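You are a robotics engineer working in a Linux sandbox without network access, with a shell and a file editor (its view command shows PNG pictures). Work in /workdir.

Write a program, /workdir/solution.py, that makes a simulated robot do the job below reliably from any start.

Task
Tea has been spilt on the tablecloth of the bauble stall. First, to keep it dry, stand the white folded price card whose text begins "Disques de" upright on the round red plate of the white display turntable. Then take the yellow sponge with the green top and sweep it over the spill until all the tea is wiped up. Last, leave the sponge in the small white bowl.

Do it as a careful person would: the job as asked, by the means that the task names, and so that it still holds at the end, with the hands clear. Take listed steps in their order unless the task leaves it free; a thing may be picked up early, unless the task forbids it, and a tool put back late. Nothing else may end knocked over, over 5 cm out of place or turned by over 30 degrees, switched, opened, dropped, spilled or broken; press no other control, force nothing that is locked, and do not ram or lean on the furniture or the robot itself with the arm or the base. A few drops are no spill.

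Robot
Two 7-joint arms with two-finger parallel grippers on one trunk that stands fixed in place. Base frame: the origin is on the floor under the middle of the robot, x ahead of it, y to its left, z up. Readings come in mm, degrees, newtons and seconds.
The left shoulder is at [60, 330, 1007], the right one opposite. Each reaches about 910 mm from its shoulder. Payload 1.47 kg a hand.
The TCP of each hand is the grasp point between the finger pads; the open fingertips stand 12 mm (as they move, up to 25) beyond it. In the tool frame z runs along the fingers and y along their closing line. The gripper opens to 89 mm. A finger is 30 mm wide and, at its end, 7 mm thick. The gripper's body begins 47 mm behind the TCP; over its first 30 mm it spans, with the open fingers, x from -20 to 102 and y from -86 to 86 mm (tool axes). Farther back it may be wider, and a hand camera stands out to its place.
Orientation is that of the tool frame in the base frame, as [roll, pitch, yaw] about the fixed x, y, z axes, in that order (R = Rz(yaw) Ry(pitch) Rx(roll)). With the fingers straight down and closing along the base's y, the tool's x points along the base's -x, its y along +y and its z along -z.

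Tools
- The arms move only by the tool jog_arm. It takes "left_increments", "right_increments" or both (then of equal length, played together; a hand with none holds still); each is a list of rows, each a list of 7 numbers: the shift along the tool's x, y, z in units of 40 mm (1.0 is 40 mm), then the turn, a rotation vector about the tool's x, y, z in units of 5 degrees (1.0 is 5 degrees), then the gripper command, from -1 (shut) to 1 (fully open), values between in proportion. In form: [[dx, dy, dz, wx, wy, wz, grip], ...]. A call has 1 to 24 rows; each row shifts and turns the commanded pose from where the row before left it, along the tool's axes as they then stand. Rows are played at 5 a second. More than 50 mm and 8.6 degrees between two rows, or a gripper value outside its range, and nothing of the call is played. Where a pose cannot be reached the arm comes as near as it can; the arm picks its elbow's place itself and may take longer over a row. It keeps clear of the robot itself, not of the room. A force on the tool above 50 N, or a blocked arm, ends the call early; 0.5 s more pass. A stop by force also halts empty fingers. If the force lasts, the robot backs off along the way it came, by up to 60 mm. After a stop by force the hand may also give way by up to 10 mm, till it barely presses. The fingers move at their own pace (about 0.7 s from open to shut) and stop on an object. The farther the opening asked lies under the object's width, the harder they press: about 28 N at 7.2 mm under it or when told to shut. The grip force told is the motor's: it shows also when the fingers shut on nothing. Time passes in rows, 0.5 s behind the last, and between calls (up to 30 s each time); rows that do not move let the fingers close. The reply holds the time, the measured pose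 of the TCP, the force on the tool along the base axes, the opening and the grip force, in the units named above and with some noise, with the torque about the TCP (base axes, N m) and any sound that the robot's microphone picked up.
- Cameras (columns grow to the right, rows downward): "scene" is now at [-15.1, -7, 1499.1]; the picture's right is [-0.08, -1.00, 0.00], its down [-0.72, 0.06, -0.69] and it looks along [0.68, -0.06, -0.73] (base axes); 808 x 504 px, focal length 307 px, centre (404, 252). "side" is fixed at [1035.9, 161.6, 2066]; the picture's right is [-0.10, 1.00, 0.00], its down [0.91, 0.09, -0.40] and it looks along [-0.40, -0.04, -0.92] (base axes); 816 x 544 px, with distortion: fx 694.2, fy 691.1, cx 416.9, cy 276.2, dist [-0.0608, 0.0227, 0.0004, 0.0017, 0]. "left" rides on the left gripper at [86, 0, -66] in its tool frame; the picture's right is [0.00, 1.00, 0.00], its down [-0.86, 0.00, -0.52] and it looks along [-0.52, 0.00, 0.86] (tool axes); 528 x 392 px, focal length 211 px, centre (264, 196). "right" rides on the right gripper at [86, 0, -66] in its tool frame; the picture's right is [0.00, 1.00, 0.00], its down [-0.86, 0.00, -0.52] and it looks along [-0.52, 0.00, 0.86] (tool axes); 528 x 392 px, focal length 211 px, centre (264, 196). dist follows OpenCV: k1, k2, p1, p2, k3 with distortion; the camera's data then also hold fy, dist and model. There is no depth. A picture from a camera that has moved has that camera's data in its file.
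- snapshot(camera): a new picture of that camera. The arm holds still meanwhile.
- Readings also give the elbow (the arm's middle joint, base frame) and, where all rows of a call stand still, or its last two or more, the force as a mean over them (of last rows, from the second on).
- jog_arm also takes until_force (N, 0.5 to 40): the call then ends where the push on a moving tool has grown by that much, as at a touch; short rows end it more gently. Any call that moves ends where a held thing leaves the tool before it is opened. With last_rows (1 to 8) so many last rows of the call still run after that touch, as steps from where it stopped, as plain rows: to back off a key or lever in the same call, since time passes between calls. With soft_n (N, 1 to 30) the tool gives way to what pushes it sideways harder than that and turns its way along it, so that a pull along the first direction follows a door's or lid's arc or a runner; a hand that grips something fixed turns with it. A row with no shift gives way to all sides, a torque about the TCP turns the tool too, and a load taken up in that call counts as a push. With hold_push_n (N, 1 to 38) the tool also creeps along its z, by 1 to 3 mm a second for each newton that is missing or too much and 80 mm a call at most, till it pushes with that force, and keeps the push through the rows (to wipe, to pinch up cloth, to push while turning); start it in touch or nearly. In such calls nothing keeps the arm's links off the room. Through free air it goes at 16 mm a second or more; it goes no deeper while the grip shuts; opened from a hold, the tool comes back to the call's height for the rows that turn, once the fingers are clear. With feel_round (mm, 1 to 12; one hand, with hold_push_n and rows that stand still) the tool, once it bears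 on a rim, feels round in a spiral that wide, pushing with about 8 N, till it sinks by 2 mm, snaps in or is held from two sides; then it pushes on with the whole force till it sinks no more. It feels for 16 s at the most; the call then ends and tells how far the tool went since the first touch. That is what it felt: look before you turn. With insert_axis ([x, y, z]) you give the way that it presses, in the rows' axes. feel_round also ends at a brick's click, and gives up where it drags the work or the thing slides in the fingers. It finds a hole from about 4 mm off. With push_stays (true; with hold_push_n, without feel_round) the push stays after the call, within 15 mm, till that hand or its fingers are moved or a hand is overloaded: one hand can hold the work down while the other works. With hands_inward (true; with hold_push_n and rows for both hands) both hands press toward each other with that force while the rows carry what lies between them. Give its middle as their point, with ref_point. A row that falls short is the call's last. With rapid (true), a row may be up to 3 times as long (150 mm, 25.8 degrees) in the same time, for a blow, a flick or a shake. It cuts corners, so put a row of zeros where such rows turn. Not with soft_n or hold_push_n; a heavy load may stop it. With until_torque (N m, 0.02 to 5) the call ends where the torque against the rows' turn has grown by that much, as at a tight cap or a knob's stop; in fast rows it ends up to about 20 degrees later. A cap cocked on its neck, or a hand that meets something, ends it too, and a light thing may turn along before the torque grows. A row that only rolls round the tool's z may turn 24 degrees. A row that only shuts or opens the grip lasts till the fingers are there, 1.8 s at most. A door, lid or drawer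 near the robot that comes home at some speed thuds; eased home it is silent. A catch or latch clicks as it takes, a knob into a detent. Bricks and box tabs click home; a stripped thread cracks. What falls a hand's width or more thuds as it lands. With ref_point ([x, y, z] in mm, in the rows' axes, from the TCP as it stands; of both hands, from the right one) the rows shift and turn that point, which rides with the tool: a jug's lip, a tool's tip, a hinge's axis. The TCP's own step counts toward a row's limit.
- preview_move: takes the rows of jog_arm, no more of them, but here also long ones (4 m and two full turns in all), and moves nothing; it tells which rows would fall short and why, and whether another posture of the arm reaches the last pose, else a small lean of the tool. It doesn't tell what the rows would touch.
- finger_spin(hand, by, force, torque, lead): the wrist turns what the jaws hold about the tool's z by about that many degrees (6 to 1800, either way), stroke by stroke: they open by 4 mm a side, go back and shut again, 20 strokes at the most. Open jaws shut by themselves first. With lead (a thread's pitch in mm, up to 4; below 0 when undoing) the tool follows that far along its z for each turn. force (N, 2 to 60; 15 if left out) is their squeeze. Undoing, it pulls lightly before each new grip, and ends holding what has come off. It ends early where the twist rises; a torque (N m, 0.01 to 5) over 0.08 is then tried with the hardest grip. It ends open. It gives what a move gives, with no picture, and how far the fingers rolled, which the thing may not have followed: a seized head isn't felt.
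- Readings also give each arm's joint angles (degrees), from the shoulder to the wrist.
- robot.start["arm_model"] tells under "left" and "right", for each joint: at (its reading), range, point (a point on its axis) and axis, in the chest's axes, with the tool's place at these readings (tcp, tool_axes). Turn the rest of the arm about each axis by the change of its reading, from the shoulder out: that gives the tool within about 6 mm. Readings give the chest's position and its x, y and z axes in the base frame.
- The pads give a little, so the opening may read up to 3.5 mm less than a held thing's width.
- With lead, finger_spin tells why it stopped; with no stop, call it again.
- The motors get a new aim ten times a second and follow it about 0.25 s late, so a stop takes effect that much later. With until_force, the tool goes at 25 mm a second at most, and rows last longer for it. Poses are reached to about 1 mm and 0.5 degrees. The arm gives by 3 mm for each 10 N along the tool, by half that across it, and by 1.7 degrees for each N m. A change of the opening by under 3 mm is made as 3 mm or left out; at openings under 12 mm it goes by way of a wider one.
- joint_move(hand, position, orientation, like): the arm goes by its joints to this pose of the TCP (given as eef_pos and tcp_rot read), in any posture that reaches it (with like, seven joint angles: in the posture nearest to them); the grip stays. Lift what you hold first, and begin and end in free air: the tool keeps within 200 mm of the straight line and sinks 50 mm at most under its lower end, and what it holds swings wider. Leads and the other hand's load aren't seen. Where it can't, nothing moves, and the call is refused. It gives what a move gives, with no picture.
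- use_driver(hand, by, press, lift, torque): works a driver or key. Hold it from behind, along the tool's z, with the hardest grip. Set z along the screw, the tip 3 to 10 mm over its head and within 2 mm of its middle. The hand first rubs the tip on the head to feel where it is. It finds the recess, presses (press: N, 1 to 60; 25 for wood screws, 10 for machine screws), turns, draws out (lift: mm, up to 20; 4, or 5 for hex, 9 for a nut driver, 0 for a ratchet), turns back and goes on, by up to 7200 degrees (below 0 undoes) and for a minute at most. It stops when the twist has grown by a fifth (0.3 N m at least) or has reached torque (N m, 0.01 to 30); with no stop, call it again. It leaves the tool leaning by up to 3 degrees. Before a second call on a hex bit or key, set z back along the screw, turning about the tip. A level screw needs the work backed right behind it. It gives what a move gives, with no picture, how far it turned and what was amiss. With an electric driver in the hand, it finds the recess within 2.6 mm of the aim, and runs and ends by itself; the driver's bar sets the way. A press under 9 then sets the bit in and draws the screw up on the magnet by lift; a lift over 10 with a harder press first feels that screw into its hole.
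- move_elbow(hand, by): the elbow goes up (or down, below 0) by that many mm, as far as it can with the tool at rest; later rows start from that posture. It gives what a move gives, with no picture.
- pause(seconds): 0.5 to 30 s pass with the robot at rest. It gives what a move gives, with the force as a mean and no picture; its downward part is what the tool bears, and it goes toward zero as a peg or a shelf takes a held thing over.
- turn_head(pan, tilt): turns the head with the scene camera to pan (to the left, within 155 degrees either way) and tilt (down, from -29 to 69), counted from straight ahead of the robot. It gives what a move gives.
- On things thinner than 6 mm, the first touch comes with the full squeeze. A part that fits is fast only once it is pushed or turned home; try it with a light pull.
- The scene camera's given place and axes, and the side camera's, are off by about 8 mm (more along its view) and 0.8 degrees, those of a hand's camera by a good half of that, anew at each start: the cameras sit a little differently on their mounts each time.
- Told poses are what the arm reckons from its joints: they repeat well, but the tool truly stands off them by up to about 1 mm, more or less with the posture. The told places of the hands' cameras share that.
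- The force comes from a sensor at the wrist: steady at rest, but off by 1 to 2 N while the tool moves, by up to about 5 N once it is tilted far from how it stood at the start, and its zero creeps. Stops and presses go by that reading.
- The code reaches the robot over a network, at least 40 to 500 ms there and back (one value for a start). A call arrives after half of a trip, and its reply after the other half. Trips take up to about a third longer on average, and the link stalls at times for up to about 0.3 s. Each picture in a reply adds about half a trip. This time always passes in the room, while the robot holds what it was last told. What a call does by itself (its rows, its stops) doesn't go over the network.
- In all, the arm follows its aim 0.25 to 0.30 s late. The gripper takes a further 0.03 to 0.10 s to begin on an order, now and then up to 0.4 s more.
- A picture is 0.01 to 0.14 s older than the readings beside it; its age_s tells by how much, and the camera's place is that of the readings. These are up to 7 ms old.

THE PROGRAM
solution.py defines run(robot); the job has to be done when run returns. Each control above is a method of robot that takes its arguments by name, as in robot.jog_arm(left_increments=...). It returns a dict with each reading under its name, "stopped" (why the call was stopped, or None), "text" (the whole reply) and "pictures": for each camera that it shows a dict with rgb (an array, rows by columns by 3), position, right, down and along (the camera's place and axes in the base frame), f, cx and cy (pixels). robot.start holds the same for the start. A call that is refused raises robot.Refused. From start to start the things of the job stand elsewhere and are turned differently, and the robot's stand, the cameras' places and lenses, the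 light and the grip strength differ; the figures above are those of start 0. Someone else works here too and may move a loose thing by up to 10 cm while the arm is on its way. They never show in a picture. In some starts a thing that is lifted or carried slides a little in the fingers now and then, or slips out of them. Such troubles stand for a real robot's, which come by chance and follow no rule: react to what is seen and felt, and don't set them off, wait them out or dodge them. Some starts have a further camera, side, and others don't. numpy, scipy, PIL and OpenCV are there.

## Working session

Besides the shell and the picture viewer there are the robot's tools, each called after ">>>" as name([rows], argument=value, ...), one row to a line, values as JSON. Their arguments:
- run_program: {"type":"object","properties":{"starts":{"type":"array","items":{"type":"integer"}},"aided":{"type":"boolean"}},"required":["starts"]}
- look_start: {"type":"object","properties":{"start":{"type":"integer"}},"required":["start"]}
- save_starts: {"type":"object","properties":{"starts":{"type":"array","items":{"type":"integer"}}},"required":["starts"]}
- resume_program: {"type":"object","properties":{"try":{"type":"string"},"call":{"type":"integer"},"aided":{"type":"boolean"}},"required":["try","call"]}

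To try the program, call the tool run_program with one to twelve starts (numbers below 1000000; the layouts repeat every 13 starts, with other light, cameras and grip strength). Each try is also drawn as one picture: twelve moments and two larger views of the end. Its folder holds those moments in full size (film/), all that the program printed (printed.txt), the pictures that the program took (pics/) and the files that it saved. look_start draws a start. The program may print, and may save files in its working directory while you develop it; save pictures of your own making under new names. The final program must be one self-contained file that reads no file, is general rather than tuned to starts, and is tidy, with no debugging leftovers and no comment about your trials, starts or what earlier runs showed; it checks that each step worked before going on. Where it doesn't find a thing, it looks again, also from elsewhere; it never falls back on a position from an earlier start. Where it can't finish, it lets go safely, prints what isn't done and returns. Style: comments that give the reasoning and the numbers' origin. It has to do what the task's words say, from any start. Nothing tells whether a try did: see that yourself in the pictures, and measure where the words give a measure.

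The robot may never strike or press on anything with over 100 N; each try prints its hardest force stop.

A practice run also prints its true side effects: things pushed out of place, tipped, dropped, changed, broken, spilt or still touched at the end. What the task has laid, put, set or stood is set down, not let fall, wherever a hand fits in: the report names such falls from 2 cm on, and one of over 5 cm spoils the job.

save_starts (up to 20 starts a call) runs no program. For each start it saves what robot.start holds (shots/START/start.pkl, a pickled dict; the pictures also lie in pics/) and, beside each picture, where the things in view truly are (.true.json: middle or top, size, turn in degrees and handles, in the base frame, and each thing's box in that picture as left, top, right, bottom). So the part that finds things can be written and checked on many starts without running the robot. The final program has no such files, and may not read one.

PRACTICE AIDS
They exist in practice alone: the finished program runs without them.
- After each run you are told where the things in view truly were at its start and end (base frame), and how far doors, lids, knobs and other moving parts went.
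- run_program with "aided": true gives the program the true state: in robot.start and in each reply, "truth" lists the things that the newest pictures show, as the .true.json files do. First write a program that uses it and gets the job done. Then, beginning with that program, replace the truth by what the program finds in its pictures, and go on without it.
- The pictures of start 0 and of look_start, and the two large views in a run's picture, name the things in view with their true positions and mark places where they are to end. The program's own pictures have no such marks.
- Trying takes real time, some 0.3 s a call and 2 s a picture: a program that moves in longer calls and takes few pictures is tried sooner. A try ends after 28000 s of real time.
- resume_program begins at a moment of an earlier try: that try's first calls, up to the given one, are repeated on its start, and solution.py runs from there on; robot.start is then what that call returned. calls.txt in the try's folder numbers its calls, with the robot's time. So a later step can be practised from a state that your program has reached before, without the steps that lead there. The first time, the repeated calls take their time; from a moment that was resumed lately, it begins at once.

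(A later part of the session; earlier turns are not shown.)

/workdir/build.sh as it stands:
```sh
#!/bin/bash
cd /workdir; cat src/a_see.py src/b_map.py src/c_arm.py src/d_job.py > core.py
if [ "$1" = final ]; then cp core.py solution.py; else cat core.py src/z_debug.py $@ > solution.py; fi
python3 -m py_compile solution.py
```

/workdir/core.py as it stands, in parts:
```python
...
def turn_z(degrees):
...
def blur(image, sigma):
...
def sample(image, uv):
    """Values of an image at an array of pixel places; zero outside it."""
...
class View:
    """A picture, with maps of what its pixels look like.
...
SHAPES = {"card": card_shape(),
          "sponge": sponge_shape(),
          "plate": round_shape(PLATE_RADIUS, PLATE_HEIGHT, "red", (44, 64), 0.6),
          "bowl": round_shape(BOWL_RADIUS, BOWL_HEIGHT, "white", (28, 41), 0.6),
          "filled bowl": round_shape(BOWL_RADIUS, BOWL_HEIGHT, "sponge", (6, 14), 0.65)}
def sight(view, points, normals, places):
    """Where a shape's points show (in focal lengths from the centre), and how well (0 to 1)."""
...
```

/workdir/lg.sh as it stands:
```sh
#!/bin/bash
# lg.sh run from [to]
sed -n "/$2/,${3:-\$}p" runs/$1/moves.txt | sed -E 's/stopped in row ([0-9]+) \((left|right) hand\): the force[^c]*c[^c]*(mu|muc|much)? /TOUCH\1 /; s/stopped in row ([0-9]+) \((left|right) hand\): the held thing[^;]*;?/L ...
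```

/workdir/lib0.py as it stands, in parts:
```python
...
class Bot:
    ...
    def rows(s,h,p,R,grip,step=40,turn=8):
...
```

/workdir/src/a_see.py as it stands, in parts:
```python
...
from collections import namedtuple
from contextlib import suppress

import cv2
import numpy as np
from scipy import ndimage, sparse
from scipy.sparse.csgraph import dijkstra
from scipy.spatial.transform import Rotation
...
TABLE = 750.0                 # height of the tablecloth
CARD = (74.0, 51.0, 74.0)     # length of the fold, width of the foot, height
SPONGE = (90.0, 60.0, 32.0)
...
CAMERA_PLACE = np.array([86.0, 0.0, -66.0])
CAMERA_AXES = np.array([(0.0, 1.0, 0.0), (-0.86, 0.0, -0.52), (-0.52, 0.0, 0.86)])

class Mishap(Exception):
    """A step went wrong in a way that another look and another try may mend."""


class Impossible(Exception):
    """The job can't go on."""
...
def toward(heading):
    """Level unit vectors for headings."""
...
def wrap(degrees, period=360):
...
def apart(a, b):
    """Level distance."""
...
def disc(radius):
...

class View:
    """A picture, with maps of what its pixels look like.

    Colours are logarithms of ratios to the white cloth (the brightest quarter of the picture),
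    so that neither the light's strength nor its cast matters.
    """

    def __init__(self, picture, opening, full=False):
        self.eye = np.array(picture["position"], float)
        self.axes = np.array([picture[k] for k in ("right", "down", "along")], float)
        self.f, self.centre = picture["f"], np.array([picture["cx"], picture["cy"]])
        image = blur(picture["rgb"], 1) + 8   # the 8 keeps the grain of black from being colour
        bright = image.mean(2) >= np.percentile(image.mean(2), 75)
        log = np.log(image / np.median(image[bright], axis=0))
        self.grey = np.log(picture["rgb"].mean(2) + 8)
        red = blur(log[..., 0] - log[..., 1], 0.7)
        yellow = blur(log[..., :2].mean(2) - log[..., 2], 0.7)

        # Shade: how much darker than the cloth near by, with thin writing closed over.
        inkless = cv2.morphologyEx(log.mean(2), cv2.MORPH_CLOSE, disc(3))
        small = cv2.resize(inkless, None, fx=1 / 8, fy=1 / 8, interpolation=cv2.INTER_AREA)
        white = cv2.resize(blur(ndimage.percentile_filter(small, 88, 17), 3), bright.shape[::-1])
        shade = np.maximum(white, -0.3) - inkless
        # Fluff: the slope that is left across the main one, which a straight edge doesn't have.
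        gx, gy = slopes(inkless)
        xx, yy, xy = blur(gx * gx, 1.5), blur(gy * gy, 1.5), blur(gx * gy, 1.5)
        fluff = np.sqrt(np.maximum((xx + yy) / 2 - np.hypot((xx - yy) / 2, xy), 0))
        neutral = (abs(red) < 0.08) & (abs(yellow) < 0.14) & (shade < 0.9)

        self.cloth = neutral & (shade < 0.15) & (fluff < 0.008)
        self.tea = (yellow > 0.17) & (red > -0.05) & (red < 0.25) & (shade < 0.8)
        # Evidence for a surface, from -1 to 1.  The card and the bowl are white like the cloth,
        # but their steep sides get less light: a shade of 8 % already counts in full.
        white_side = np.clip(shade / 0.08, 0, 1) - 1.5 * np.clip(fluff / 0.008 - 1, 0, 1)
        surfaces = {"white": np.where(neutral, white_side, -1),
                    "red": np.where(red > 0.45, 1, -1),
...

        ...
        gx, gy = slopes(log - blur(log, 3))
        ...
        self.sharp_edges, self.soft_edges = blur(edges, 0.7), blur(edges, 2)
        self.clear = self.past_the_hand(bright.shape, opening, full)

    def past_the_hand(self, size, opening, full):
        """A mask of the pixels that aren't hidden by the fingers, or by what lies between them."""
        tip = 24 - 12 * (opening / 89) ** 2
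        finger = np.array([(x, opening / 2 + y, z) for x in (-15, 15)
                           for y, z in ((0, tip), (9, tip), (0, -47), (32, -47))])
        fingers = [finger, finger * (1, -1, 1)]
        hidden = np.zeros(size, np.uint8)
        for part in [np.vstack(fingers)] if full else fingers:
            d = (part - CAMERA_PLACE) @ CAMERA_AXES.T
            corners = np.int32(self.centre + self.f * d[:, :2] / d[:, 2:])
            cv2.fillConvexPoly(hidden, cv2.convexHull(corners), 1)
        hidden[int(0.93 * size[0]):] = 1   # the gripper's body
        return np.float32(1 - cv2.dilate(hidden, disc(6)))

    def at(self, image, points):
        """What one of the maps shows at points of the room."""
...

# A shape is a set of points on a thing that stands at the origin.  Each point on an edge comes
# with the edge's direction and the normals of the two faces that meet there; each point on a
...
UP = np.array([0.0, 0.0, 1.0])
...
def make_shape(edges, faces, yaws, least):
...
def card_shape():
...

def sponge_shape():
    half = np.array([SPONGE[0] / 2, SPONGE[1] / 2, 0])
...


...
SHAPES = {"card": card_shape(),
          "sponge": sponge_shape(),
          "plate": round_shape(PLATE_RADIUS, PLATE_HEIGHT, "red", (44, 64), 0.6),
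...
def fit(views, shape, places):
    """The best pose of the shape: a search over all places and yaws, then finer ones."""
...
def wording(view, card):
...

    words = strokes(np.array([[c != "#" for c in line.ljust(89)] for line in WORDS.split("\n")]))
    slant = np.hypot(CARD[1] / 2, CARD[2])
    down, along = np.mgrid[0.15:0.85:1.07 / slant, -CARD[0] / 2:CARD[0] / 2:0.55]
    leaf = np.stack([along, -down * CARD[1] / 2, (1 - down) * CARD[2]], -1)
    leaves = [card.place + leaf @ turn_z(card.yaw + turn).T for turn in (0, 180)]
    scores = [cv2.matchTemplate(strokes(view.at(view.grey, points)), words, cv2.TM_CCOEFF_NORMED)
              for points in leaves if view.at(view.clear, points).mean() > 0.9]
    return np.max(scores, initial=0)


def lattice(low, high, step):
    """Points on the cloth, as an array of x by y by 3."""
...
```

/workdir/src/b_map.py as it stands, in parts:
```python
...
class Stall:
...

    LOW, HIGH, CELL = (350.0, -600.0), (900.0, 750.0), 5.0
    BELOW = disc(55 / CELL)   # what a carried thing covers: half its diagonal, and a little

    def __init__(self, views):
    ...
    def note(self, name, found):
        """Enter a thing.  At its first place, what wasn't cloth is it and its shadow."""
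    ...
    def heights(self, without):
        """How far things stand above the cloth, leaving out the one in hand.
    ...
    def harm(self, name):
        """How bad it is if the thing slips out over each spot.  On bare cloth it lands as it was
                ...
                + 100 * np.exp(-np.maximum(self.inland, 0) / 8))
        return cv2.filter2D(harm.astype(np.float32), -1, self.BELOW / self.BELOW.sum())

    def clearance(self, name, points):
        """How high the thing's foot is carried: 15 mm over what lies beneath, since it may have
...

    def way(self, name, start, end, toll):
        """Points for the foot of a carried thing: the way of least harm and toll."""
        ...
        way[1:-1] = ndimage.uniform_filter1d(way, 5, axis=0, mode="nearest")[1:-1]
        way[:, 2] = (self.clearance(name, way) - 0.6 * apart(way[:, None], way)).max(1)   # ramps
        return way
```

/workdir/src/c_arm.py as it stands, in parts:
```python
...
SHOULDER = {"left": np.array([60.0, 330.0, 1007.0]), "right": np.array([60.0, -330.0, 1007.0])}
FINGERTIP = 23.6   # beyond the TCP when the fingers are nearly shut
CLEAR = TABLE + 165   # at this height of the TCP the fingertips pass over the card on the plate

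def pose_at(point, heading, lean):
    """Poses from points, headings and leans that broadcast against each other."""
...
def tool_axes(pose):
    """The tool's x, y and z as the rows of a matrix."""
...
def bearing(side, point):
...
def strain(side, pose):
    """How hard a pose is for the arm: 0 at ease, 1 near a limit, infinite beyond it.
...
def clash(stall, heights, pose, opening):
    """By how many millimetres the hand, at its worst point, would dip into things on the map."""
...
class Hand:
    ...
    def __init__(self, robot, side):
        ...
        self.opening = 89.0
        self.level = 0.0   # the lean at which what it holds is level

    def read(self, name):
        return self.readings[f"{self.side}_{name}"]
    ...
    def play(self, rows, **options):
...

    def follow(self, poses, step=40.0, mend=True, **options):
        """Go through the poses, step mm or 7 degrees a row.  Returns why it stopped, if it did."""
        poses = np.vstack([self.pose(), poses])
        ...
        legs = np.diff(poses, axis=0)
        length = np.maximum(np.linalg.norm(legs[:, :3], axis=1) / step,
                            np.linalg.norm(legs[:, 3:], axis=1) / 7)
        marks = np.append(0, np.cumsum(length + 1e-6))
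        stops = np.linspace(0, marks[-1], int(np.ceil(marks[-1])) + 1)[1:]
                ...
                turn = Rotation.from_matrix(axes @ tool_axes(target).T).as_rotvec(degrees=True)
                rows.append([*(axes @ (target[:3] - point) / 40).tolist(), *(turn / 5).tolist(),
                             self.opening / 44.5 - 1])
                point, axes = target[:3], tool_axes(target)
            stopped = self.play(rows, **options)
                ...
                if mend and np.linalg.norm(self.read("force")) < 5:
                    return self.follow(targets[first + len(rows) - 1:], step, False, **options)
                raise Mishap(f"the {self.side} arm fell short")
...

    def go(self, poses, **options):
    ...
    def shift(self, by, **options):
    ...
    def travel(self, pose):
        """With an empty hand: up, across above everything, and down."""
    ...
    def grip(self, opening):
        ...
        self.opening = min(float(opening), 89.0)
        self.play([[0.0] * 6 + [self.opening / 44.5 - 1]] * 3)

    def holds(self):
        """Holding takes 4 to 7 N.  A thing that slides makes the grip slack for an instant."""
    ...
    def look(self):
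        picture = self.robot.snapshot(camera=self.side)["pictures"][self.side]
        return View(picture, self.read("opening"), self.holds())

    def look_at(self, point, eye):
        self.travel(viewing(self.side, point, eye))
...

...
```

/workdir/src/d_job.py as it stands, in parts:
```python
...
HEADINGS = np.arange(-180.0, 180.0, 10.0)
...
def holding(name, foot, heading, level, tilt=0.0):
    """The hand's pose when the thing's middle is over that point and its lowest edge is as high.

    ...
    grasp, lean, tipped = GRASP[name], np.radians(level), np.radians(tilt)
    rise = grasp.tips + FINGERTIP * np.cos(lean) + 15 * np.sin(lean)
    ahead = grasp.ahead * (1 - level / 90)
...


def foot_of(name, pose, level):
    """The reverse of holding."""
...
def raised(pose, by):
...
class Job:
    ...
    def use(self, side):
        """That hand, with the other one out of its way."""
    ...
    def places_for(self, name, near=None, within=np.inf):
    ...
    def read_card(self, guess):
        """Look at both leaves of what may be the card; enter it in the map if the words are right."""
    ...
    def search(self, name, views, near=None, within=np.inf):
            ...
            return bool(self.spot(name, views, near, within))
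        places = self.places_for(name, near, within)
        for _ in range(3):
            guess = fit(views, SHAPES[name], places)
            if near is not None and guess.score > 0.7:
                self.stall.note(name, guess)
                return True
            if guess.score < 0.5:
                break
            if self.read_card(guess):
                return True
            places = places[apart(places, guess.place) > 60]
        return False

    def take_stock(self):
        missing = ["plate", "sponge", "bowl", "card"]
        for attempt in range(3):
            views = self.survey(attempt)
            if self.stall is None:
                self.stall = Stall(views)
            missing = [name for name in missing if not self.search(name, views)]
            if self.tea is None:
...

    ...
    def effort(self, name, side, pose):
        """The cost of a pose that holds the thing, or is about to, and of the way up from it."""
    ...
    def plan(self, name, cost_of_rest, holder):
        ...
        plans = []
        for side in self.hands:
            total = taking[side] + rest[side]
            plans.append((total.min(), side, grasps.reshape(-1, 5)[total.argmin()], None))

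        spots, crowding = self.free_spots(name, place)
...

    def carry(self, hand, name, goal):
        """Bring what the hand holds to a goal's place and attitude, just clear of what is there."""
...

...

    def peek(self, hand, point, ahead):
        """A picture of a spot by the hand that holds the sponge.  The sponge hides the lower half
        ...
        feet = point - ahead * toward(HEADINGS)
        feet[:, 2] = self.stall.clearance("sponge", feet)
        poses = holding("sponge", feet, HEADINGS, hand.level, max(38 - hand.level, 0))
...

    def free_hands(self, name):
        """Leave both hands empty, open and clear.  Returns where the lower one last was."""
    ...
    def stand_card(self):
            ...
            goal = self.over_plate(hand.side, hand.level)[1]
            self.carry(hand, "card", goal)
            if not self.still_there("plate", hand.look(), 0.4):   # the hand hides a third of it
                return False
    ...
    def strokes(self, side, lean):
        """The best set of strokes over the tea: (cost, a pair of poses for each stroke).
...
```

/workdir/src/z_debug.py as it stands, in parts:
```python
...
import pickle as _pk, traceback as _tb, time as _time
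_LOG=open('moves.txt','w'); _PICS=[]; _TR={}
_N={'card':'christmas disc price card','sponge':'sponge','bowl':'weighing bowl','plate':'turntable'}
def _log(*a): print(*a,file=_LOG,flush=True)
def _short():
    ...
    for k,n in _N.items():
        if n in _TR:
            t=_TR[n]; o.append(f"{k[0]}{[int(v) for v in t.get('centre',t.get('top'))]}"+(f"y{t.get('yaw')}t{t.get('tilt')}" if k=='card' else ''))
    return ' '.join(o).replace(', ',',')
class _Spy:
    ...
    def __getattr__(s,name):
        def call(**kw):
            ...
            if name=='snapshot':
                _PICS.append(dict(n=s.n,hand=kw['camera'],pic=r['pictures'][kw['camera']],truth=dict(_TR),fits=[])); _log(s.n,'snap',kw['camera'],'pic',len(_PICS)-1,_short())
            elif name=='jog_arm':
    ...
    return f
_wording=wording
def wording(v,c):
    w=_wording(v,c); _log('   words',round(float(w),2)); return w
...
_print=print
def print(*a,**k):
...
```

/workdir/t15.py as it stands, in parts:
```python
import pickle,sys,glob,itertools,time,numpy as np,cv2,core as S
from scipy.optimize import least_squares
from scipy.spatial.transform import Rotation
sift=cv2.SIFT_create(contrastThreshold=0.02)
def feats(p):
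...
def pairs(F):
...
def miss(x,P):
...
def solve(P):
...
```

```bash
cd /workdir; export OMP_NUM_THREADS=1 OPENBLAS_NUM_THREADS=1; cat > t16.py <<'E'
from t15 import *
np.set_printoptions(precision=2,suppress=True,linewidth=150)
def m2(x,P):
    P=P.copy(); r2=(P[:,:,0,:2]**2).sum(-1,keepdims=True)
    P[:,:,0,:2]=P[:,:,0,:2]*(1+x[6]/100+x[9]/100*r2)+x[7:9]/211
    return miss(x[:6],P)
for r in sys.argv[1:]:
    L=pickle.load(open(f'runs/{r}/log.pkl','rb'))
    for hand in('left','right'):
        E=[e for e in L if e['hand']==hand]; F=[feats(e['pic']) for e in E]
        P=pairs(F); x,n,med,sd=solve(P); Q=P[abs(miss(x,P))<2]
        y=least_squares(lambda x:m2(x,Q),np.r_[x,0,0,0,0],loss='soft_l1',f_scale=.4).x
        print(r,hand,len(F),E[0]['pic']['f'],x,round(med,2),y,round(np.median(abs(m2(y,Q))),2))
E
python3 t16.py 017_start18 017_start19 017_start20 017_start22 017_start21 017_start36
```

```text
017_start18 left 16 210.7 [ -1.8    2.22 -16.11   0.22   0.11   0.54] 0.21 [ -2.16   2.25 -16.72   0.23   0.18   0.55  -0.29   0.51   0.16  -0.07] 0.21
017_start18 right 13 210.7 [-2.53 -4.23 -4.43  0.03 -0.67  0.21] 0.25 [-3.1  -4.45 -3.91 -0.08 -0.58  0.24  0.16  0.88  0.77  0.01] 0.24
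017_start19 left 29 210.7 [-2.28 -1.52  5.22 -0.06  0.33 -0.18] 0.2 [-2.29 -1.48  5.15 -0.3   0.46 -0.19 -0.37  0.52  1.02  0.11] 0.19
017_start19 right 12 210.7 [ 0.04  1.82 -1.55  0.31  0.05  0.37] 0.28 [-0.07  1.69 -2.79  0.36  0.19  0.36 -0.34  0.85 -0.04 -0.05] 0.27
017_start20 left 14 210.7 [ 0.21  2.51 -2.38  0.11  0.02  0.04] 0.14 [-0.12  2.38 -1.97  0.03  0.19  0.04 -0.08  1.16  0.3  -0.02] 0.12
017_start20 right 19 210.7 [ 0.98 -2.46  4.66 -0.01  0.09 -0.13] 0.25 [ 0.48 -2.51  4.6  -0.15  0.09 -0.12 -0.14  0.52  0.71 -0.09] 0.24
017_start22 left 16 210.7 [-0.23 -4.48  0.92 -0.06 -0.23  0.14] 0.14 [-0.45 -4.64  0.87 -0.06 -0.18  0.13  0.    0.36 -0.01 -0.05] 0.14
017_start22 right 8 210.7 [ 0.44  0.57  0.84 -0.03 -0.2  -0.01] 0.2 [ 0.35  0.78 -1.39  0.29 -0.13  0.01 -0.73  0.05 -1.12 -0.2 ] 0.2
017_start21 left 14 210.7 [ 0.65  1.05 -6.69  0.42 -0.38  0.52] 0.4 [ 1.34  0.18 -6.36 -0.65 -0.37  0.45 -1.49 -0.35  5.68  0.03] 0.33
017_start21 right 4 210.7 [-6.2   1.87  6.2   0.05 -0.23  0.34] 0.23 [-6.02  1.14  6.71  0.26  0.15  0.39  1.47  2.13 -0.22 -0.23] 0.17
017_start36 left 10 210.7 [ 0.5   3.64  6.01  0.56  0.29 -0.08] 0.15 [ 1.14  4.75  3.29  0.59  0.25 -0.12 -0.88 -0.44 -0.47  0.08] 0.16
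017_start36 right 7 210.7 [-3.    1.14 10.93  0.33 -0.14  0.12] 0.26 [-3.06  1.14 10.11  0.6  -0.11  0.12 -0.31 -0.06 -1.01  0.  ] 0.27
```

```bash
cd /workdir; export OMP_NUM_THREADS=1 OPENBLAS_NUM_THREADS=1; cat > t17.py <<'E'
import pickle,glob,numpy as np,cv2,core as S
np.set_printoptions(precision=2,suppress=True,linewidth=150)
def col(p):
    image=S.blur(p['rgb'],1)+8; bright=image.mean(2)>=np.percentile(image.mean(2),75)
    log=np.log(image/np.median(image[bright],axis=0))
    return np.dstack([log[...,0]-log[...,1],log[...,:2].mean(2)-log[...,2],log.mean(2)])
for d in sorted(glob.glob('runs/01[257]*')):
    L=pickle.load(open(d+'/log.pkl','rb')); on=[];off=[]
    for e in L:
        t=e['truth'].get('christmas disc price card')
        if not t or t['tilt'] or t['centre'][2] not in(787,833): continue
        v=S.View(e['pic'],62); F=S.SHAPES['card'].faces['white']@S.turn_z(t['yaw']).T
        pl=np.array(t['centre'])-[0,0,37]
        F[:,0]=(F[:,0]-[0,0,37])*[.7,.7,.7]+[0,0,37]
        w,wt=S.sight(v,F[:,0],(F[:,1],),pl[None]); ok=wt[0]>0.9
        if ok.sum()>8: (on if pl[2]>760 else off).append(np.median(S.sample(col(e['pic']),w[0][ok]*v.f+v.centre),0))
    print(d,*[(np.min(x,0),np.max(x,0)) for x in(off,on) if x])
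E
python3 t17.py | sed 's/array//g'
```

```text
runs/012_start0 (([ 0.  ,  0.  , -0.34], dtype=float32), ([ 0.01,  0.01, -0.15], dtype=float32)) (([ 0.02,  0.01, -0.35], dtype=float32), ([ 0.04,  0.02, -0.32], dtype=float32))
runs/012_start2 (([ 0.02, -0.01, -0.35], dtype=float32), ([ 0.02,  0.03, -0.21], dtype=float32)) (([ 0.03,  0.01, -0.41], dtype=float32), ([ 0.07,  0.04, -0.27], dtype=float32))
runs/012_start4 (([ 0.  ,  0.  , -0.35], dtype=float32), ([ 0.01,  0.03, -0.08], dtype=float32)) (([ 0.02,  0.  , -0.36], dtype=float32), ([ 0.04,  0.03, -0.34], dtype=float32))
runs/015_start1 (([ 0.  , -0.01, -0.39], dtype=float32), ([ 0.02,  0.04, -0.2 ], dtype=float32)) (([ 0.03,  0.02, -0.37], dtype=float32), ([ 0.03,  0.03, -0.29], dtype=float32))
runs/015_start11 (([-0.  , -0.01, -0.39], dtype=float32), ([ 0.02,  0.03, -0.15], dtype=float32)) (([ 0.02,  0.  , -0.38], dtype=float32), ([ 0.03,  0.02, -0.3 ], dtype=float32))
runs/015_start12 (([ 0.  , -0.01, -0.35], dtype=float32), ([ 0.02,  0.02, -0.15], dtype=float32)) (([ 0.03,  0.02, -0.4 ], dtype=float32), ([ 0.05,  0.02, -0.29], dtype=float32))
runs/015_start2 (([ 0.02, -0.01, -0.35], dtype=float32), ([ 0.02,  0.03, -0.21], dtype=float32)) (([ 0.03,  0.02, -0.45], dtype=float32), ([ 0.05,  0.04, -0.27], dtype=float32))
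runs/015_start3 (([ 0.01, -0.02, -0.32], dtype=float32), ([ 0.01,  0.01, -0.13], dtype=float32)) (([ 0.02,  0.  , -0.42], dtype=float32), ([ 0.04,  0.03, -0.36], dtype=float32))
runs/017_start18 (([-0.  , -0.03, -0.32], dtype=float32), ([ 0.01,  0.04, -0.16], dtype=float32)) (([ 0.02,  0.01, -0.53], dtype=float32), ([ 0.08,  0.09, -0.28], dtype=float32))
runs/017_start19 (([ 0.  , -0.02, -0.52], dtype=float32), ([ 0.02,  0.04, -0.14], dtype=float32))
runs/017_start20 (([ 0.  , -0.01, -0.42], dtype=float32), ([ 0.02,  0.03, -0.14], dtype=float32))
runs/017_start21 (([-0.  , -0.01, -0.44], dtype=float32), ([ 0.02,  0.04, -0.12], dtype=float32)) (([ 0.02,  0.01, -0.44], dtype=float32), ([ 0.05,  0.04, -0.26], dtype=float32))
runs/017_start22 (([ 0.01, -0.01, -0.32], dtype=float32), ([ 0.02,  0.02, -0.11], dtype=float32))
runs/017_start36 (([ 0.  , -0.02, -0.29], dtype=float32), ([ 0.02,  0.04, -0.17], dtype=float32)) (([ 0.02,  0.01, -0.51], dtype=float32), ([ 0.04,  0.02, -0.29], dtype=float32))
```

```bash
cd /workdir; python3 - <<'E'
import json,glob
for s in (0,3,6,9,12):
    seen={}
    for f in sorted(glob.glob(f'shots/{s}/**/*.true.json',recursive=True)):
        T=json.load(open(f)); T=T['things'] if isinstance(T,dict) and 'things' in T else T
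        for t in T:
            if 'foot_top_z' in t and t['foot_top_z'][1]>860: seen[(t['name'],tuple(t['centre']))]=(t['size'],t['yaw'],t['foot_top_z'])
    print(s,[(k[0][:14],k[1],v[0],v[2][1]) for k,v in seen.items() if k[1][0]<1000])
E
./lg.sh 017_start21 '^60' | head -16
```

```text
0 []
3 []
6 []
9 []
12 []
60 snap left pic 12 c[629,450,833]y179.0t0 s[609,18,781] b[610,150,774]
>> tea left 0
   plan sponge left [708.  39. 788.  88.  30.] None
61 t114.7 l 1  [613,5,811] [-180,-38,-79] [0,-0,0] 47.3 4.5 q [3,37,23,104,43,26,-96]  c[629,450,833]y179.0t0 s[610,19,782] b[610,150,774]
62 t118.7 l 16  [612,262,811] [180,-38,-89] [0,-0,0] 47.3 4.1 q [-19,32,16,105,37,53,-120]  c[629,450,833]y179.0t0 s[611,277,782] b[610,150,774]
63 snap left pic 13 c[629,450,833]y179.0t0 s[611,277,782] b[610,150,774]
   fit bowl 1 0.68 [610.5 143.  750. ] 0.0 err [ 0.5 -7. ] 0.0s
64 t119.7 l 1  [612,262,811] [179,-37,-89] [0,-0,0] 47.3 4.2 q [-19,33,16,105,36,53,-120]  c[629,450,833]y179.0t0 s[611,277,782] b[610,150,774]
65 t123.8 l 13  [642,131,881] [179,-67,-20] [0,0,0] 47.3 3.6 q [22,18,-4,123,175,30,-175]  c[629,450,833]y179.0t0 s[644,131,848] b[610,150,774]
66 t129.9 l 3  [632,134,855] [-179,-68,-19] [0,-0,0] 47.3 4.3 q [92,62,-72,128,165,43,-111]  c[629,450,833]y179.0t0 s[635,133,823] b[610,150,774]
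67 t134.1 l 23 {3} [621,139,827] [-179,-68,-19] [0,0,2] 47.3 3.9 q [92,65,-69,130,170,46,-112] TOUCH18 c[629,450,833]y179.0t0 s[624,138,797] b[612,148,776]
68 t135.5 l 3  [622,138,827] [-179,-68,-19] [0,0,0] 70.3 0.4 q [92,65,-69,130,170,46,-112]  
69 t136.9 l 3  [622,138,826] [-179,-68,-19] [0,-0,0] 88.8 0.0 q [92,65,-69,130,170,46,-112]  
70 t138.5 l 4  [578,154,846] [-179,-68,-19] [0,-0,0] 88.8 0.0 q [101,61,-74,140,169,47,-113]  
71 t139.5 l 2  [577,155,914] [179,-68,-18] [0,0,0] 88.8 0.1 q [108,55,-86,141,157,42,-109]  
72 t141.4 l 6  [537,107,918] [180,-31,-25] [0,-0,0] 88.8 0.0 q [113,34,-90,132,72,31,-50]  
```

View /workdir/start0/pics/000_scene.png

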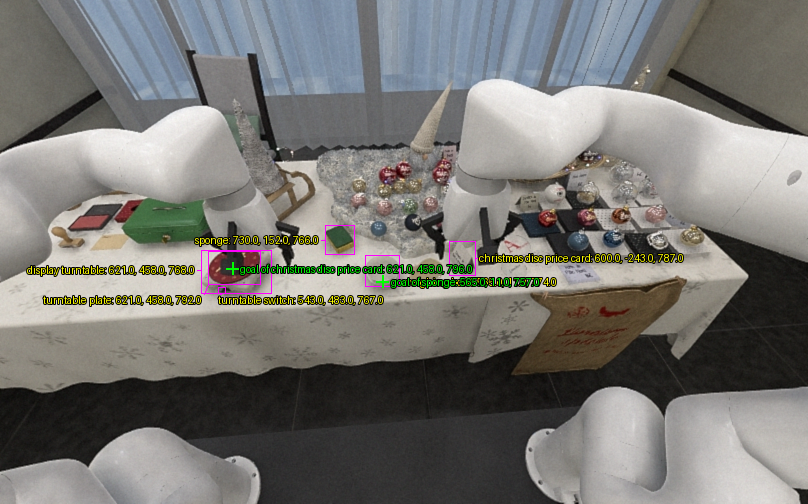

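```bash
cd /workdir; cp -r src src_v017; python3 - <<'E'
import re
def sub(path,a,b,cnt=1):
    s=open(path).read(); assert s.count(a)>=1,(path,a); assert cnt!=1 or s.count(a)==1,(path,a,s.count(a)); open(path,'w').write(s.replace(a,b))
A='src/a_see.py'
sub(A,"from contextlib import suppress\n","from contextlib import suppress\nfrom itertools import combinations\n")
sub(A,"from scipy.sparse.csgraph","from scipy.optimize import least_squares\nfrom scipy.sparse.csgraph")
sub(A,'''    def __init__(self, picture, opening, full=False):
        self.eye = np.array(picture["position"], float)
        self.axes = np.array([picture[k] for k in ("right", "down", "along")], float)
        self.f, self.centre = picture["f"], np.array([picture["cx"], picture["cy"]])
''','''    def __init__(self, picture, mounting, opening, full):
        told = np.array([picture[k] for k in ("right", "down", "along")], float)
        self.eye, self.axes = remounted(np.array(picture["position"], float), told, mounting)
        self.f, self.centre = picture["f"], np.array([picture["cx"], picture["cy"]]) - 0.5
''')
sub(A,'''        self.grey = np.log(picture["rgb"].mean(2) + 8)
''','''        self.grey = np.uint8(picture["rgb"].mean(2))
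''')
sub(A,'''        neutral = (abs(red) < 0.08) & (abs(yellow) < 0.14) & (shade < 0.9)
''','''        # On the plate, what is white and in shade takes on some of the plate's red.
        neutral = (red > -0.08) & (red < 0.08 + shade / 7) & (abs(yellow) < 0.14) & (shade < 0.9)
''')
sub(A,"self.past_the_hand(bright.shape, opening, full)","self.past_the_hand(mounting, opening, full)")
sub(A,"def past_the_hand(self, size, opening, full):","def past_the_hand(self, mounting, opening, full):")
sub(A,'''        tip = 24 - 12 * (opening / 89) ** 2
        finger = np.array([(x, opening / 2 + y, z) for x in (-15, 15)
''','''        eye, axes = remounted(CAMERA_PLACE, CAMERA_AXES, mounting)
        tip = fingertip(opening)
        finger = np.array([(x, opening / 2 + y, z) for x in (-15, 15)
''')
sub(A,"np.zeros(size, np.uint8)","np.zeros_like(self.grey)")
sub(A,"d = (part - CAMERA_PLACE) @ CAMERA_AXES.T","d = (part - eye) @ axes.T")
sub(A,"hidden[int(0.93 * size[0]):]","hidden[int(0.86 * len(hidden)):]")
sub(A,'''class Mishap(Exception):''','''def fingertip(opening):
    """How far the fingertips stand beyond the TCP; they come forward as the fingers close."""
    return 24 - 12 * (opening / 89) ** 2


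class Mishap(Exception):''')
sub(A,'''class View:
''','''def remounted(eye, axes, mounting):
    """A camera's place and axes after a shift and a turn, both given in its own axes."""
    turn = Rotation.from_rotvec(mounting[3:], degrees=True).as_matrix()
    return eye + mounting[:3] @ axes, turn @ axes


class View:
''')
sub(A,'''# A shape is a set of points''','''def mounting_from(views):
    """How far a hand's camera sits from where it is said to: a few millimetres, which are many
    pixels from close by.  At the right mounting, the sight lines of a detail seen twice meet."""
    sift = cv2.SIFT_create(contrastThreshold=0.02)
    seen = []
    for view in views:
        spots, looks = sift.detectAndCompute(view.grey, np.uint8(view.clear))
        lines = [(np.append((spot.pt - view.centre) / view.f, 1), view.eye, *view.axes)
                 for spot in spots]
        if len(lines) > 1:
            seen.append((lines, looks))
    pairs = [(a[best.queryIdx], b[best.trainIdx]) for (a, looks_a), (b, looks_b) in combinations(seen, 2)
             for best, second in cv2.BFMatcher().knnMatch(looks_a, looks_b, k=2)
             if best.distance < 0.75 * second.distance]
    pairs = np.reshape(pairs, (-1, 2, 5, 3))

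    def misses(mounting, pairs):   # in pixels
        eyes, axes = remounted(pairs[:, :, 1], pairs[:, :, 2:], mounting)
        lines = np.einsum("nki,nkij->nkj", pairs[:, :, 0], axes)
        across = np.cross(eyes[:, 1:] - eyes[:, :1], lines)
        return views[0].f * (across[:, 0] * lines[:, 1]).sum(1) / np.linalg.norm(across, axis=(1, 2))

    usual = np.array([3, 3, 7, 0.3, 0.3, 0.3])   # the size of error that the cameras are said to have
    mounting = np.zeros(6)
    for pixels in (12, 4, 1.5):   # false pairs are dropped as the true ones draw together
        good = pairs[abs(misses(mounting, pairs)) < pixels]
        mounting = least_squares(lambda m: np.append(misses(m, good), 0.3 * m / usual), mounting,
                                 loss="soft_l1", f_scale=pixels / 4).x
    return mounting


# A shape is a set of points''')
sub(A,'''def sponge_shape():''','''# Tipped over, the card lies on one leaf, with the fold toward its +y.  The other leaf rises from
# the fold to its free edge, RAISED_EDGE.
LEAF = np.hypot(CARD[1] / 2, CARD[2])
TIPPED = Rotation.from_euler("x", -np.pi / 2 - np.arctan(CARD[1] / 2 / CARD[2])).as_matrix()
LYING_FOOT = (0, -LEAF / 2, 0) - TIPPED @ (0, CARD[1] / 2, 0)
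RAISED_EDGE = LYING_FOOT + TIPPED @ (0, -CARD[1] / 2, 0)


def lying_card_shape():
    standing = card_shape()
    edges, faces = standing.edges @ TIPPED.T, standing.faces["white"] @ TIPPED.T
    edges[:, 0] += LYING_FOOT
    faces[:, 0] += LYING_FOOT
    return make_shape(edges, {"white": faces[faces[:, 1, 2] > 0]}, range(0, 360, 10), 0.6)


def sponge_shape():''')
sub(A,'''          "sponge": sponge_shape(),''','''          "lying card": lying_card_shape(),
          "sponge": sponge_shape(),''')
sub(A,'''    slant = np.hypot(CARD[1] / 2, CARD[2])
    down, along = np.mgrid[0.15:0.85:1.07 / slant,''','''    down, along = np.mgrid[0.15:0.85:1.07 / LEAF,''')
sub(A,'''    scores = [cv2.matchTemplate(strokes(view.at(view.grey, points)), words, cv2.TM_CCOEFF_NORMED)
''','''    grey = np.log(view.grey + 8.0)
    scores = [cv2.matchTemplate(strokes(view.at(grey, points)), words, cv2.TM_CCOEFF_NORMED)
''')
C='src/c_arm.py'
sub(C,'''FINGERTIP = 23.6   # beyond the TCP when the fingers are nearly shut
''','')
sub(C,'''        self.level = 0.0   # the lean at which what it holds is level
''','''        self.level = 0.0   # the lean at which what it holds is level
        self.mounting = np.zeros(6)
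''')
sub(C,'View(picture, self.read("opening"), self.holds())','View(picture, self.mounting, self.read("opening"), self.holds())')
sub(C,'''    def look_at(self, point, eye):''','''    def calibrate(self):
        """The camera's mounting shows in pictures that differ widely in both heading and lean."""
        point, views = np.array([580.0, 0.7 * SHOULDER[self.side][1], TABLE]), []
        for turn, lean in ((0, 25), (-35, 5), (35, 5), (35, 45), (-35, 45)):
            pose = pose_at(point, bearing(self.side, point) + turn, lean)
            pose[:3] -= (CAMERA_PLACE + 320 * CAMERA_AXES[2]) @ tool_axes(pose)
            self.travel(pose)
            views.append(self.look())
        self.mounting = mounting_from(views)

    def look_at(self, point, eye):''')
D='src/d_job.py'
sub(D,"FINGERTIP * np.cos(lean)","fingertip(0) * np.cos(lean)")
sub(D,'''        missing = ["plate", "sponge", "bowl", "card"]
''','''        for side in self.hands:
            self.use(side).calibrate()
        missing = ["plate", "sponge", "bowl", "card"]
''')
Z='src/z_debug.py'
sub(Z,"_wording=wording\n","_mf=mounting_from\ndef mounting_from(v):\n    m=_mf(v); _log('   mounting',m.round(2)); _MOUNT[_PICS[-1]['hand']]=m; return m\n_wording=wording\n")
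sub(Z,"_PICS=[]; ","_PICS=[]; _MOUNT={}; ")
sub(Z,"truth=dict(_TR),fits=[]))","truth=dict(_TR),fits=[],mount=_MOUNT.get(kw['camera'],np.zeros(6))))")
sub(Z,"_N={'card':","_N={'lying card':'christmas disc price card','card':")
sub(Z,"        if n in _TR:\n            t=_TR[n]; o","        if n in _TR and k!='lying card':\n            t=_TR[n]; o")
E
./build.sh; export OMP_NUM_THREADS=1 OPENBLAS_NUM_THREADS=1; cat > t18.py <<'E'
import pickle,numpy as np,core as S
np.set_printoptions(precision=2,suppress=True,linewidth=150)
print(S.LYING_FOOT,S.RAISED_EDGE)
for r,pairs in((18,[(11,12),(13,14),(19,20)]),(19,[(7,8),(19,20),(21,22)]),(20,[(8,9),(15,16),(17,18)]),(22,[(4,5),(8,9),(10,11)])):
    L=pickle.load(open(f'runs/017_start{r}/log.pkl','rb'))
    M={h:S.mounting_from([S.View(e['pic'],np.zeros(6),89,True) for e in L if e['hand']==h][:14]) for h in('left','right')}
    print(r,M)
    for pr in pairs:
        V=[S.View(L[i]['pic'],M[L[i]['hand']],62,False) for i in pr]; t=L[pr[1]]['truth']['christmas disc price card']
        c=np.array(t['centre']); P=S.lattice(c[:2]-100,c[:2]+100,5).reshape(-1,3); P[:,2]+=46*(c[2]>800)
        print('  ',c,t['yaw'],t['tilt'],*[f"{k} {f.score:.2f} {f.place} {f.yaw}" for k in('card','lying card') for f in[S.fit(V,S.SHAPES[k],P)]])
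E
python3 t18.py
```

```text
[  0.   -30.83  24.11] [  0.   -22.52  48.22]
18 {'left': array([ -2.23,   2.17, -15.99,   0.13,   0.18,   0.52]), 'right': array([-3.14, -4.61, -4.41, -0.06, -0.61,  0.23])}
   [578. 297. 833.] -12.0 0 card 0.87 [577.5 298.  796. ] 168.5 lying card 0.60 [550.5 202.5 796. ] 267.0
   [578. 297. 833.] -12.0 0 card 0.82 [580.5 296.5 796. ] 168.5 lying card 0.48 [575.5 234.5 796. ] 260.0
   [578. 297. 833.] -12.0 0 card 0.88 [578.  299.5 796. ] 167.75 lying card 0.57 [578.5 315.5 796. ] 172.25
19 {'left': array([-3.54, -2.11,  6.05, -0.25,  0.45, -0.1 ]), 'right': array([ 0.52,  2.03, -0.87,  0.2 ,  0.04,  0.2 ])}
   [548. -52. 787.] 106.0 0 card 0.91 [550. -52. 750.] 106.25 lying card 0.54 [543. -30. 750.] 293.0
   [581. 373. 762.] -173.0 109 card 0.61 [578.  388.5 750. ] 2.5 lying card 0.91 [582.  378.5 750. ] 187.75
   [581. 373. 762.] -173.0 109 card 0.59 [581.5 417.5 750. ] 3.25 lying card 0.86 [581.5 378.  750. ] 187.0
20 {'left': array([-0.15,  2.76, -1.12, -0.06,  0.11,  0.03]), 'right': array([ 0.62, -2.32,  5.43, -0.19,  0.11, -0.13])}
   [ 572. -270.  787.] 15.0 0 card 0.88 [ 573.  -269.5  750. ] 15.25 lying card 0.52 [ 574. -284.  750.] 13.0
   [653. 171. 762.] -10.0 109 card 0.61 [649.5 151.5 750. ] 169.25 lying card 0.80 [652.5 166.  750. ] 349.25
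   [653. 171. 762.] -10.0 109 card 0.49 [564.  158.5 750. ] 85.25 lying card 0.75 [652. 166. 750.] 350.0
22 {'left': array([-0.34, -4.56,  0.89, -0.27, -0.12,  0.1 ]), 'right': array([ 1.14,  0.78,  1.03, -0.13, -0.12, -0.14])}
   [ 527. -251.  787.] -81.0 0 card 0.92 [ 528. -251.  750.] 98.5 lying card 0.58 [ 537. -245.  750.] 285.5
   [597. 211. 762.] -19.0 109 card 0.59 [591. 195. 750.] 163.0 lying card 0.92 [597.5 207.5 750. ] 341.5
   [597. 211. 762.] -19.0 109 card 0.51 [593. 198. 750.] 161.5 lying card 0.81 [597.  206.5 750. ] 341.5
```

```bash
cd /workdir; cat > sub.py <<'E'
A,B,C,D,Z=('src/'+n for n in('a_see.py','b_map.py','c_arm.py','d_job.py','z_debug.py'))
def sub(path,a,b):
    s=open(path).read(); assert s.count(a)==1,(path,a,s.count(a)); open(path,'w').write(s.replace(a,b))
def between(path,a,b,new):
    s=open(path).read(); assert s.count(a)==1,(a,s.count(a)); i=s.index(a); j=s.index(b,i+1); open(path,'w').write(s[:i]+new+s[j:])
E
python3 - <<'E'
from sub import *
between(B,'    def clearance(self','    def way(','''    def clearance(self, name, feet, headings):
        """How high the thing's foot is carried: 15 mm over what lies under it or within 10 mm of
        it, since it may have slid several millimetres in the fingers."""
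        half = np.array(CARD if name == "card" else SPONGE)[:2] / 2 + 10
        grid = half * np.mgrid[-1:1:9j, -1:1:7j].reshape(2, -1).T
        under = feet[:, None] + grid @ np.stack([toward(headings), toward(headings + 90)], 1)
        return TABLE + 15 + self.at(self.heights(name), under).max(1)

''')
sub(B,'''        way[:, 2] = (self.clearance(name, way) - 0.6 * apart(way[:, None], way)).max(1)   # ramps
        return way
''','''        return np.vstack([[start] * 6, way, [end] * 6])   # time for turning on the spot
''')
sub(B,'''    BELOW = disc(55 / CELL)   # what a carried thing covers: half its diagonal, and a little
''','')
sub(B,'''        return cv2.filter2D(harm.astype(np.float32), -1, self.BELOW / self.BELOW.sum())''',
'''        covered = disc(50 / self.CELL)   # about half the diagonal of the card or the sponge
        return cv2.filter2D(harm.astype(np.float32), -1, covered / covered.sum())''')

sub(C,'''    def follow(self, poses, step=40.0, mend=True, **options):
        """Go through the poses, step mm or 7 degrees a row.  Returns why it stopped, if it did."""''',
'''    def row(self, shift=(0, 0, 0), turn=(0, 0, 0)):
        return [*np.divide(shift, 40).tolist(), *np.divide(turn, 5).tolist(), self.opening / 44.5 - 1]

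    def follow(self, poses, step=40.0, sideways=40.0, mend=True, **options):
        """Go through the poses.  A row is at most 7 degrees and step mm, or sideways mm along the
        fingers' closing line.  Returns why the hand stopped, if it did."""''')
sub(C,'''        length = np.maximum(np.linalg.norm(legs[:, :3], axis=1) / step,
                            np.linalg.norm(legs[:, 3:], axis=1) / 7)
''','''        length = np.max([np.linalg.norm(legs[:, :3], axis=1) / step,
                         abs((legs[:, :3] * toward(poses[1:, 3] + 90)).sum(1)) / sideways,
                         np.linalg.norm(legs[:, 3:], axis=1) / 7], 0)
''')
sub(C,'''                rows.append([*(axes @ (target[:3] - point) / 40).tolist(), *(turn / 5).tolist(),
                             self.opening / 44.5 - 1])
''','''                rows.append(self.row(axes @ (target[:3] - point), turn))
''')
sub(C,"1:], step, False, **options)","1:], step, sideways, False, **options)")
sub(C,"self.play([[0.0] * 6 + [self.opening / 44.5 - 1]] * 3)","self.play([self.row()] * 3)")

between(D,'''        places = self.places_for(name, near, within)
        for _ in range(3):''','''    def take_stock''','''        places = self.places_for(name, near, within)
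        guess = fit(views, SHAPES[name], places)
        if near is not None:
            lying = fit(views, SHAPES["lying card"], places)
            if lying.score > max(guess.score, SHAPES["lying card"].least):
                self.roll_upright(lying)
                raise Mishap("the card had tipped over")
            if guess.score > 0.7:
                self.stall.note(name, guess)
                return True
        for _ in range(3):
            if guess.score < 0.5:
                break
            if self.read_card(guess):
                return True
            places = places[apart(places, guess.place) > 60]
            guess = fit(views, SHAPES[name], places)
        return False

''')
between(D,'''    def carry(self''','''    def peek(''','''    def lengthwise(self, hand, feet, last):
        """Headings that keep the card's fold along its way, as far as the arm allows, and end
        with the last one if that is given.  A card that slips out while it goes sideways is
        thrown over by its speed and by the finger behind it; one that goes lengthwise stands."""
        run = np.gradient(feet, axis=0)[:, :2]
        across = run @ toward(HEADINGS + 90)[:, :2].T
        poses = holding("card", feet[:, None] + 45 * UP, HEADINGS, hand.level)
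        costs = np.minimum(self.effort("card", hand.side, poses), 100) + (across / 3) ** 2
        # The cheapest sequence of headings, found point by point; 10 degrees of turning cost 1.
        turning = abs(HEADINGS[:, None] - HEADINGS) / 10
        total, before = abs(HEADINGS - hand.pose()[3]) / 10, []
        for cost in costs:
            before.append((total + turning).argmin(1))
            total = (total + turning).min(1) + cost
        chosen = [(total if last is None else total + abs(HEADINGS - wrap(last)) / 10).argmin()]
        for choice in before[:0:-1]:
            chosen.insert(0, choice[chosen[0]])
        headings = HEADINGS[chosen]
        headings[:4] = hand.pose()[3]
        if last is not None:
            headings[-4:] = wrap(last)
        return ndimage.uniform_filter1d(headings, 7, mode="nearest")

    def carry(self, hand, name, goal, any_heading=False):
        """Bring what the hand holds to a goal's place and attitude, just clear of what is there."""
        start = hand.pose()
        here, there = (foot_of(name, pose, hand.level) for pose in (start, goal))

        def attitudes(feet):   # heading and tilt, changing evenly on the way
            gone = apart(feet, here) / (apart(feet, here) + apart(feet, there) + 1e-6)
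            return (start[3] + gone * (wrap(goal[3]) - start[3]),
                    start[4] + gone * (goal[4] - start[4]) - hand.level)

        headings, tilts = attitudes(self.stall.points)
        toll = strain(hand.side, holding(name, self.stall.points + 50 * UP, headings, hand.level, tilts))
        feet = self.stall.way(name, here, there, np.minimum(toll, 200))
        headings, tilts = attitudes(feet)
        headings[-1], tilts[-1] = goal[3], goal[4] - hand.level
        if name == "card":
            headings = self.lengthwise(hand, feet, None if any_heading else goal[3])
        # Up and down on ramps of 45 degrees; the hand, too, has to clear things.
        feet[:, 2] = (self.stall.clearance(name, feet, headings) - apart(feet[:, None], feet)).max(1)
        poses = holding(name, feet, headings, hand.level, tilts)
        for _ in range(3):
            poses[:, 2] += clash(self.stall, self.stall.heights(name), poses, hand.opening)
        hand.go(poses[:1], step=15)
        hand.go(poses, step=30, sideways=7 if name == "card" else 25)
        if not hand.holds():
            raise Mishap(f"the {name} slipped out of the fingers")

''')
sub(D,'self.stall.clearance("sponge", feet)','self.stall.clearance("sponge", feet, HEADINGS)')
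sub(D,'''            self.carry(hand, "card", goal)
''','''            self.carry(hand, "card", goal, any_heading=True)
            goal[3] = hand.pose()[3]
''')
sub(D,'''    def free_hands(self''','''    def roll_upright(self, lying):
        """A card that lies on one leaf can't be gripped, but it can be rolled back on to its feet:
        the fingertips press on the raised edge and draw it over the edge on the cloth."""
        outward = toward(lying.yaw - 90)
        # The tips overlap the leaf by 8 of their 30 mm; from 17 mm on they would hold it down.
        point = lying.place + turn_z(lying.yaw) @ RAISED_EDGE + 7 * outward + fingertip(30) * UP
        options = [(strain(side, pose), side, pose) for side in self.hands
                   for pose in pose_at(point, wrap(lying.yaw + np.array([90, -90])), 0.0)]
        cost, side, pose = min(options, key=lambda option: option[0])
        if not np.isfinite(cost):
            raise Impossible("the card has tipped over out of reach")
        hand = self.use(side)
        hand.opening = 30.0
        hand.travel(raised(pose, 25))
        hand.follow([raised(pose, 3)], step=5, until_force=3)
        hand.play([hand.row()] * 16, hold_push_n=3)
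        if hand.pose()[2] > pose[2] - 10:   # else the fingers have missed the edge
            hand.play([hand.row(tool_axes(pose) @ outward * 1.2)] * 24, hold_push_n=3)
            # By now it has turned by a third of the way, and the edge comes down on its circle.
            arc = [(40, -4), (50, -11), (58, -21), (63, -30)]
            hand.follow([pose + np.append(out * outward + up * UP, (0, 0)) for out, up in arc],
                        step=2, until_force=4)
        hand.shift(60 * UP, step=15)

    def free_hands(self''')
sub(A,"range(0, 360, 10), 0.6)","range(0, 360, 10), 0.65)")
E
cat > exp.py <<'E'


def _exp(robot):
    import os
    job=Job(robot)
    job.take_stock=None
    _print('x')
E
./build.sh
```

```text
(no output)
```

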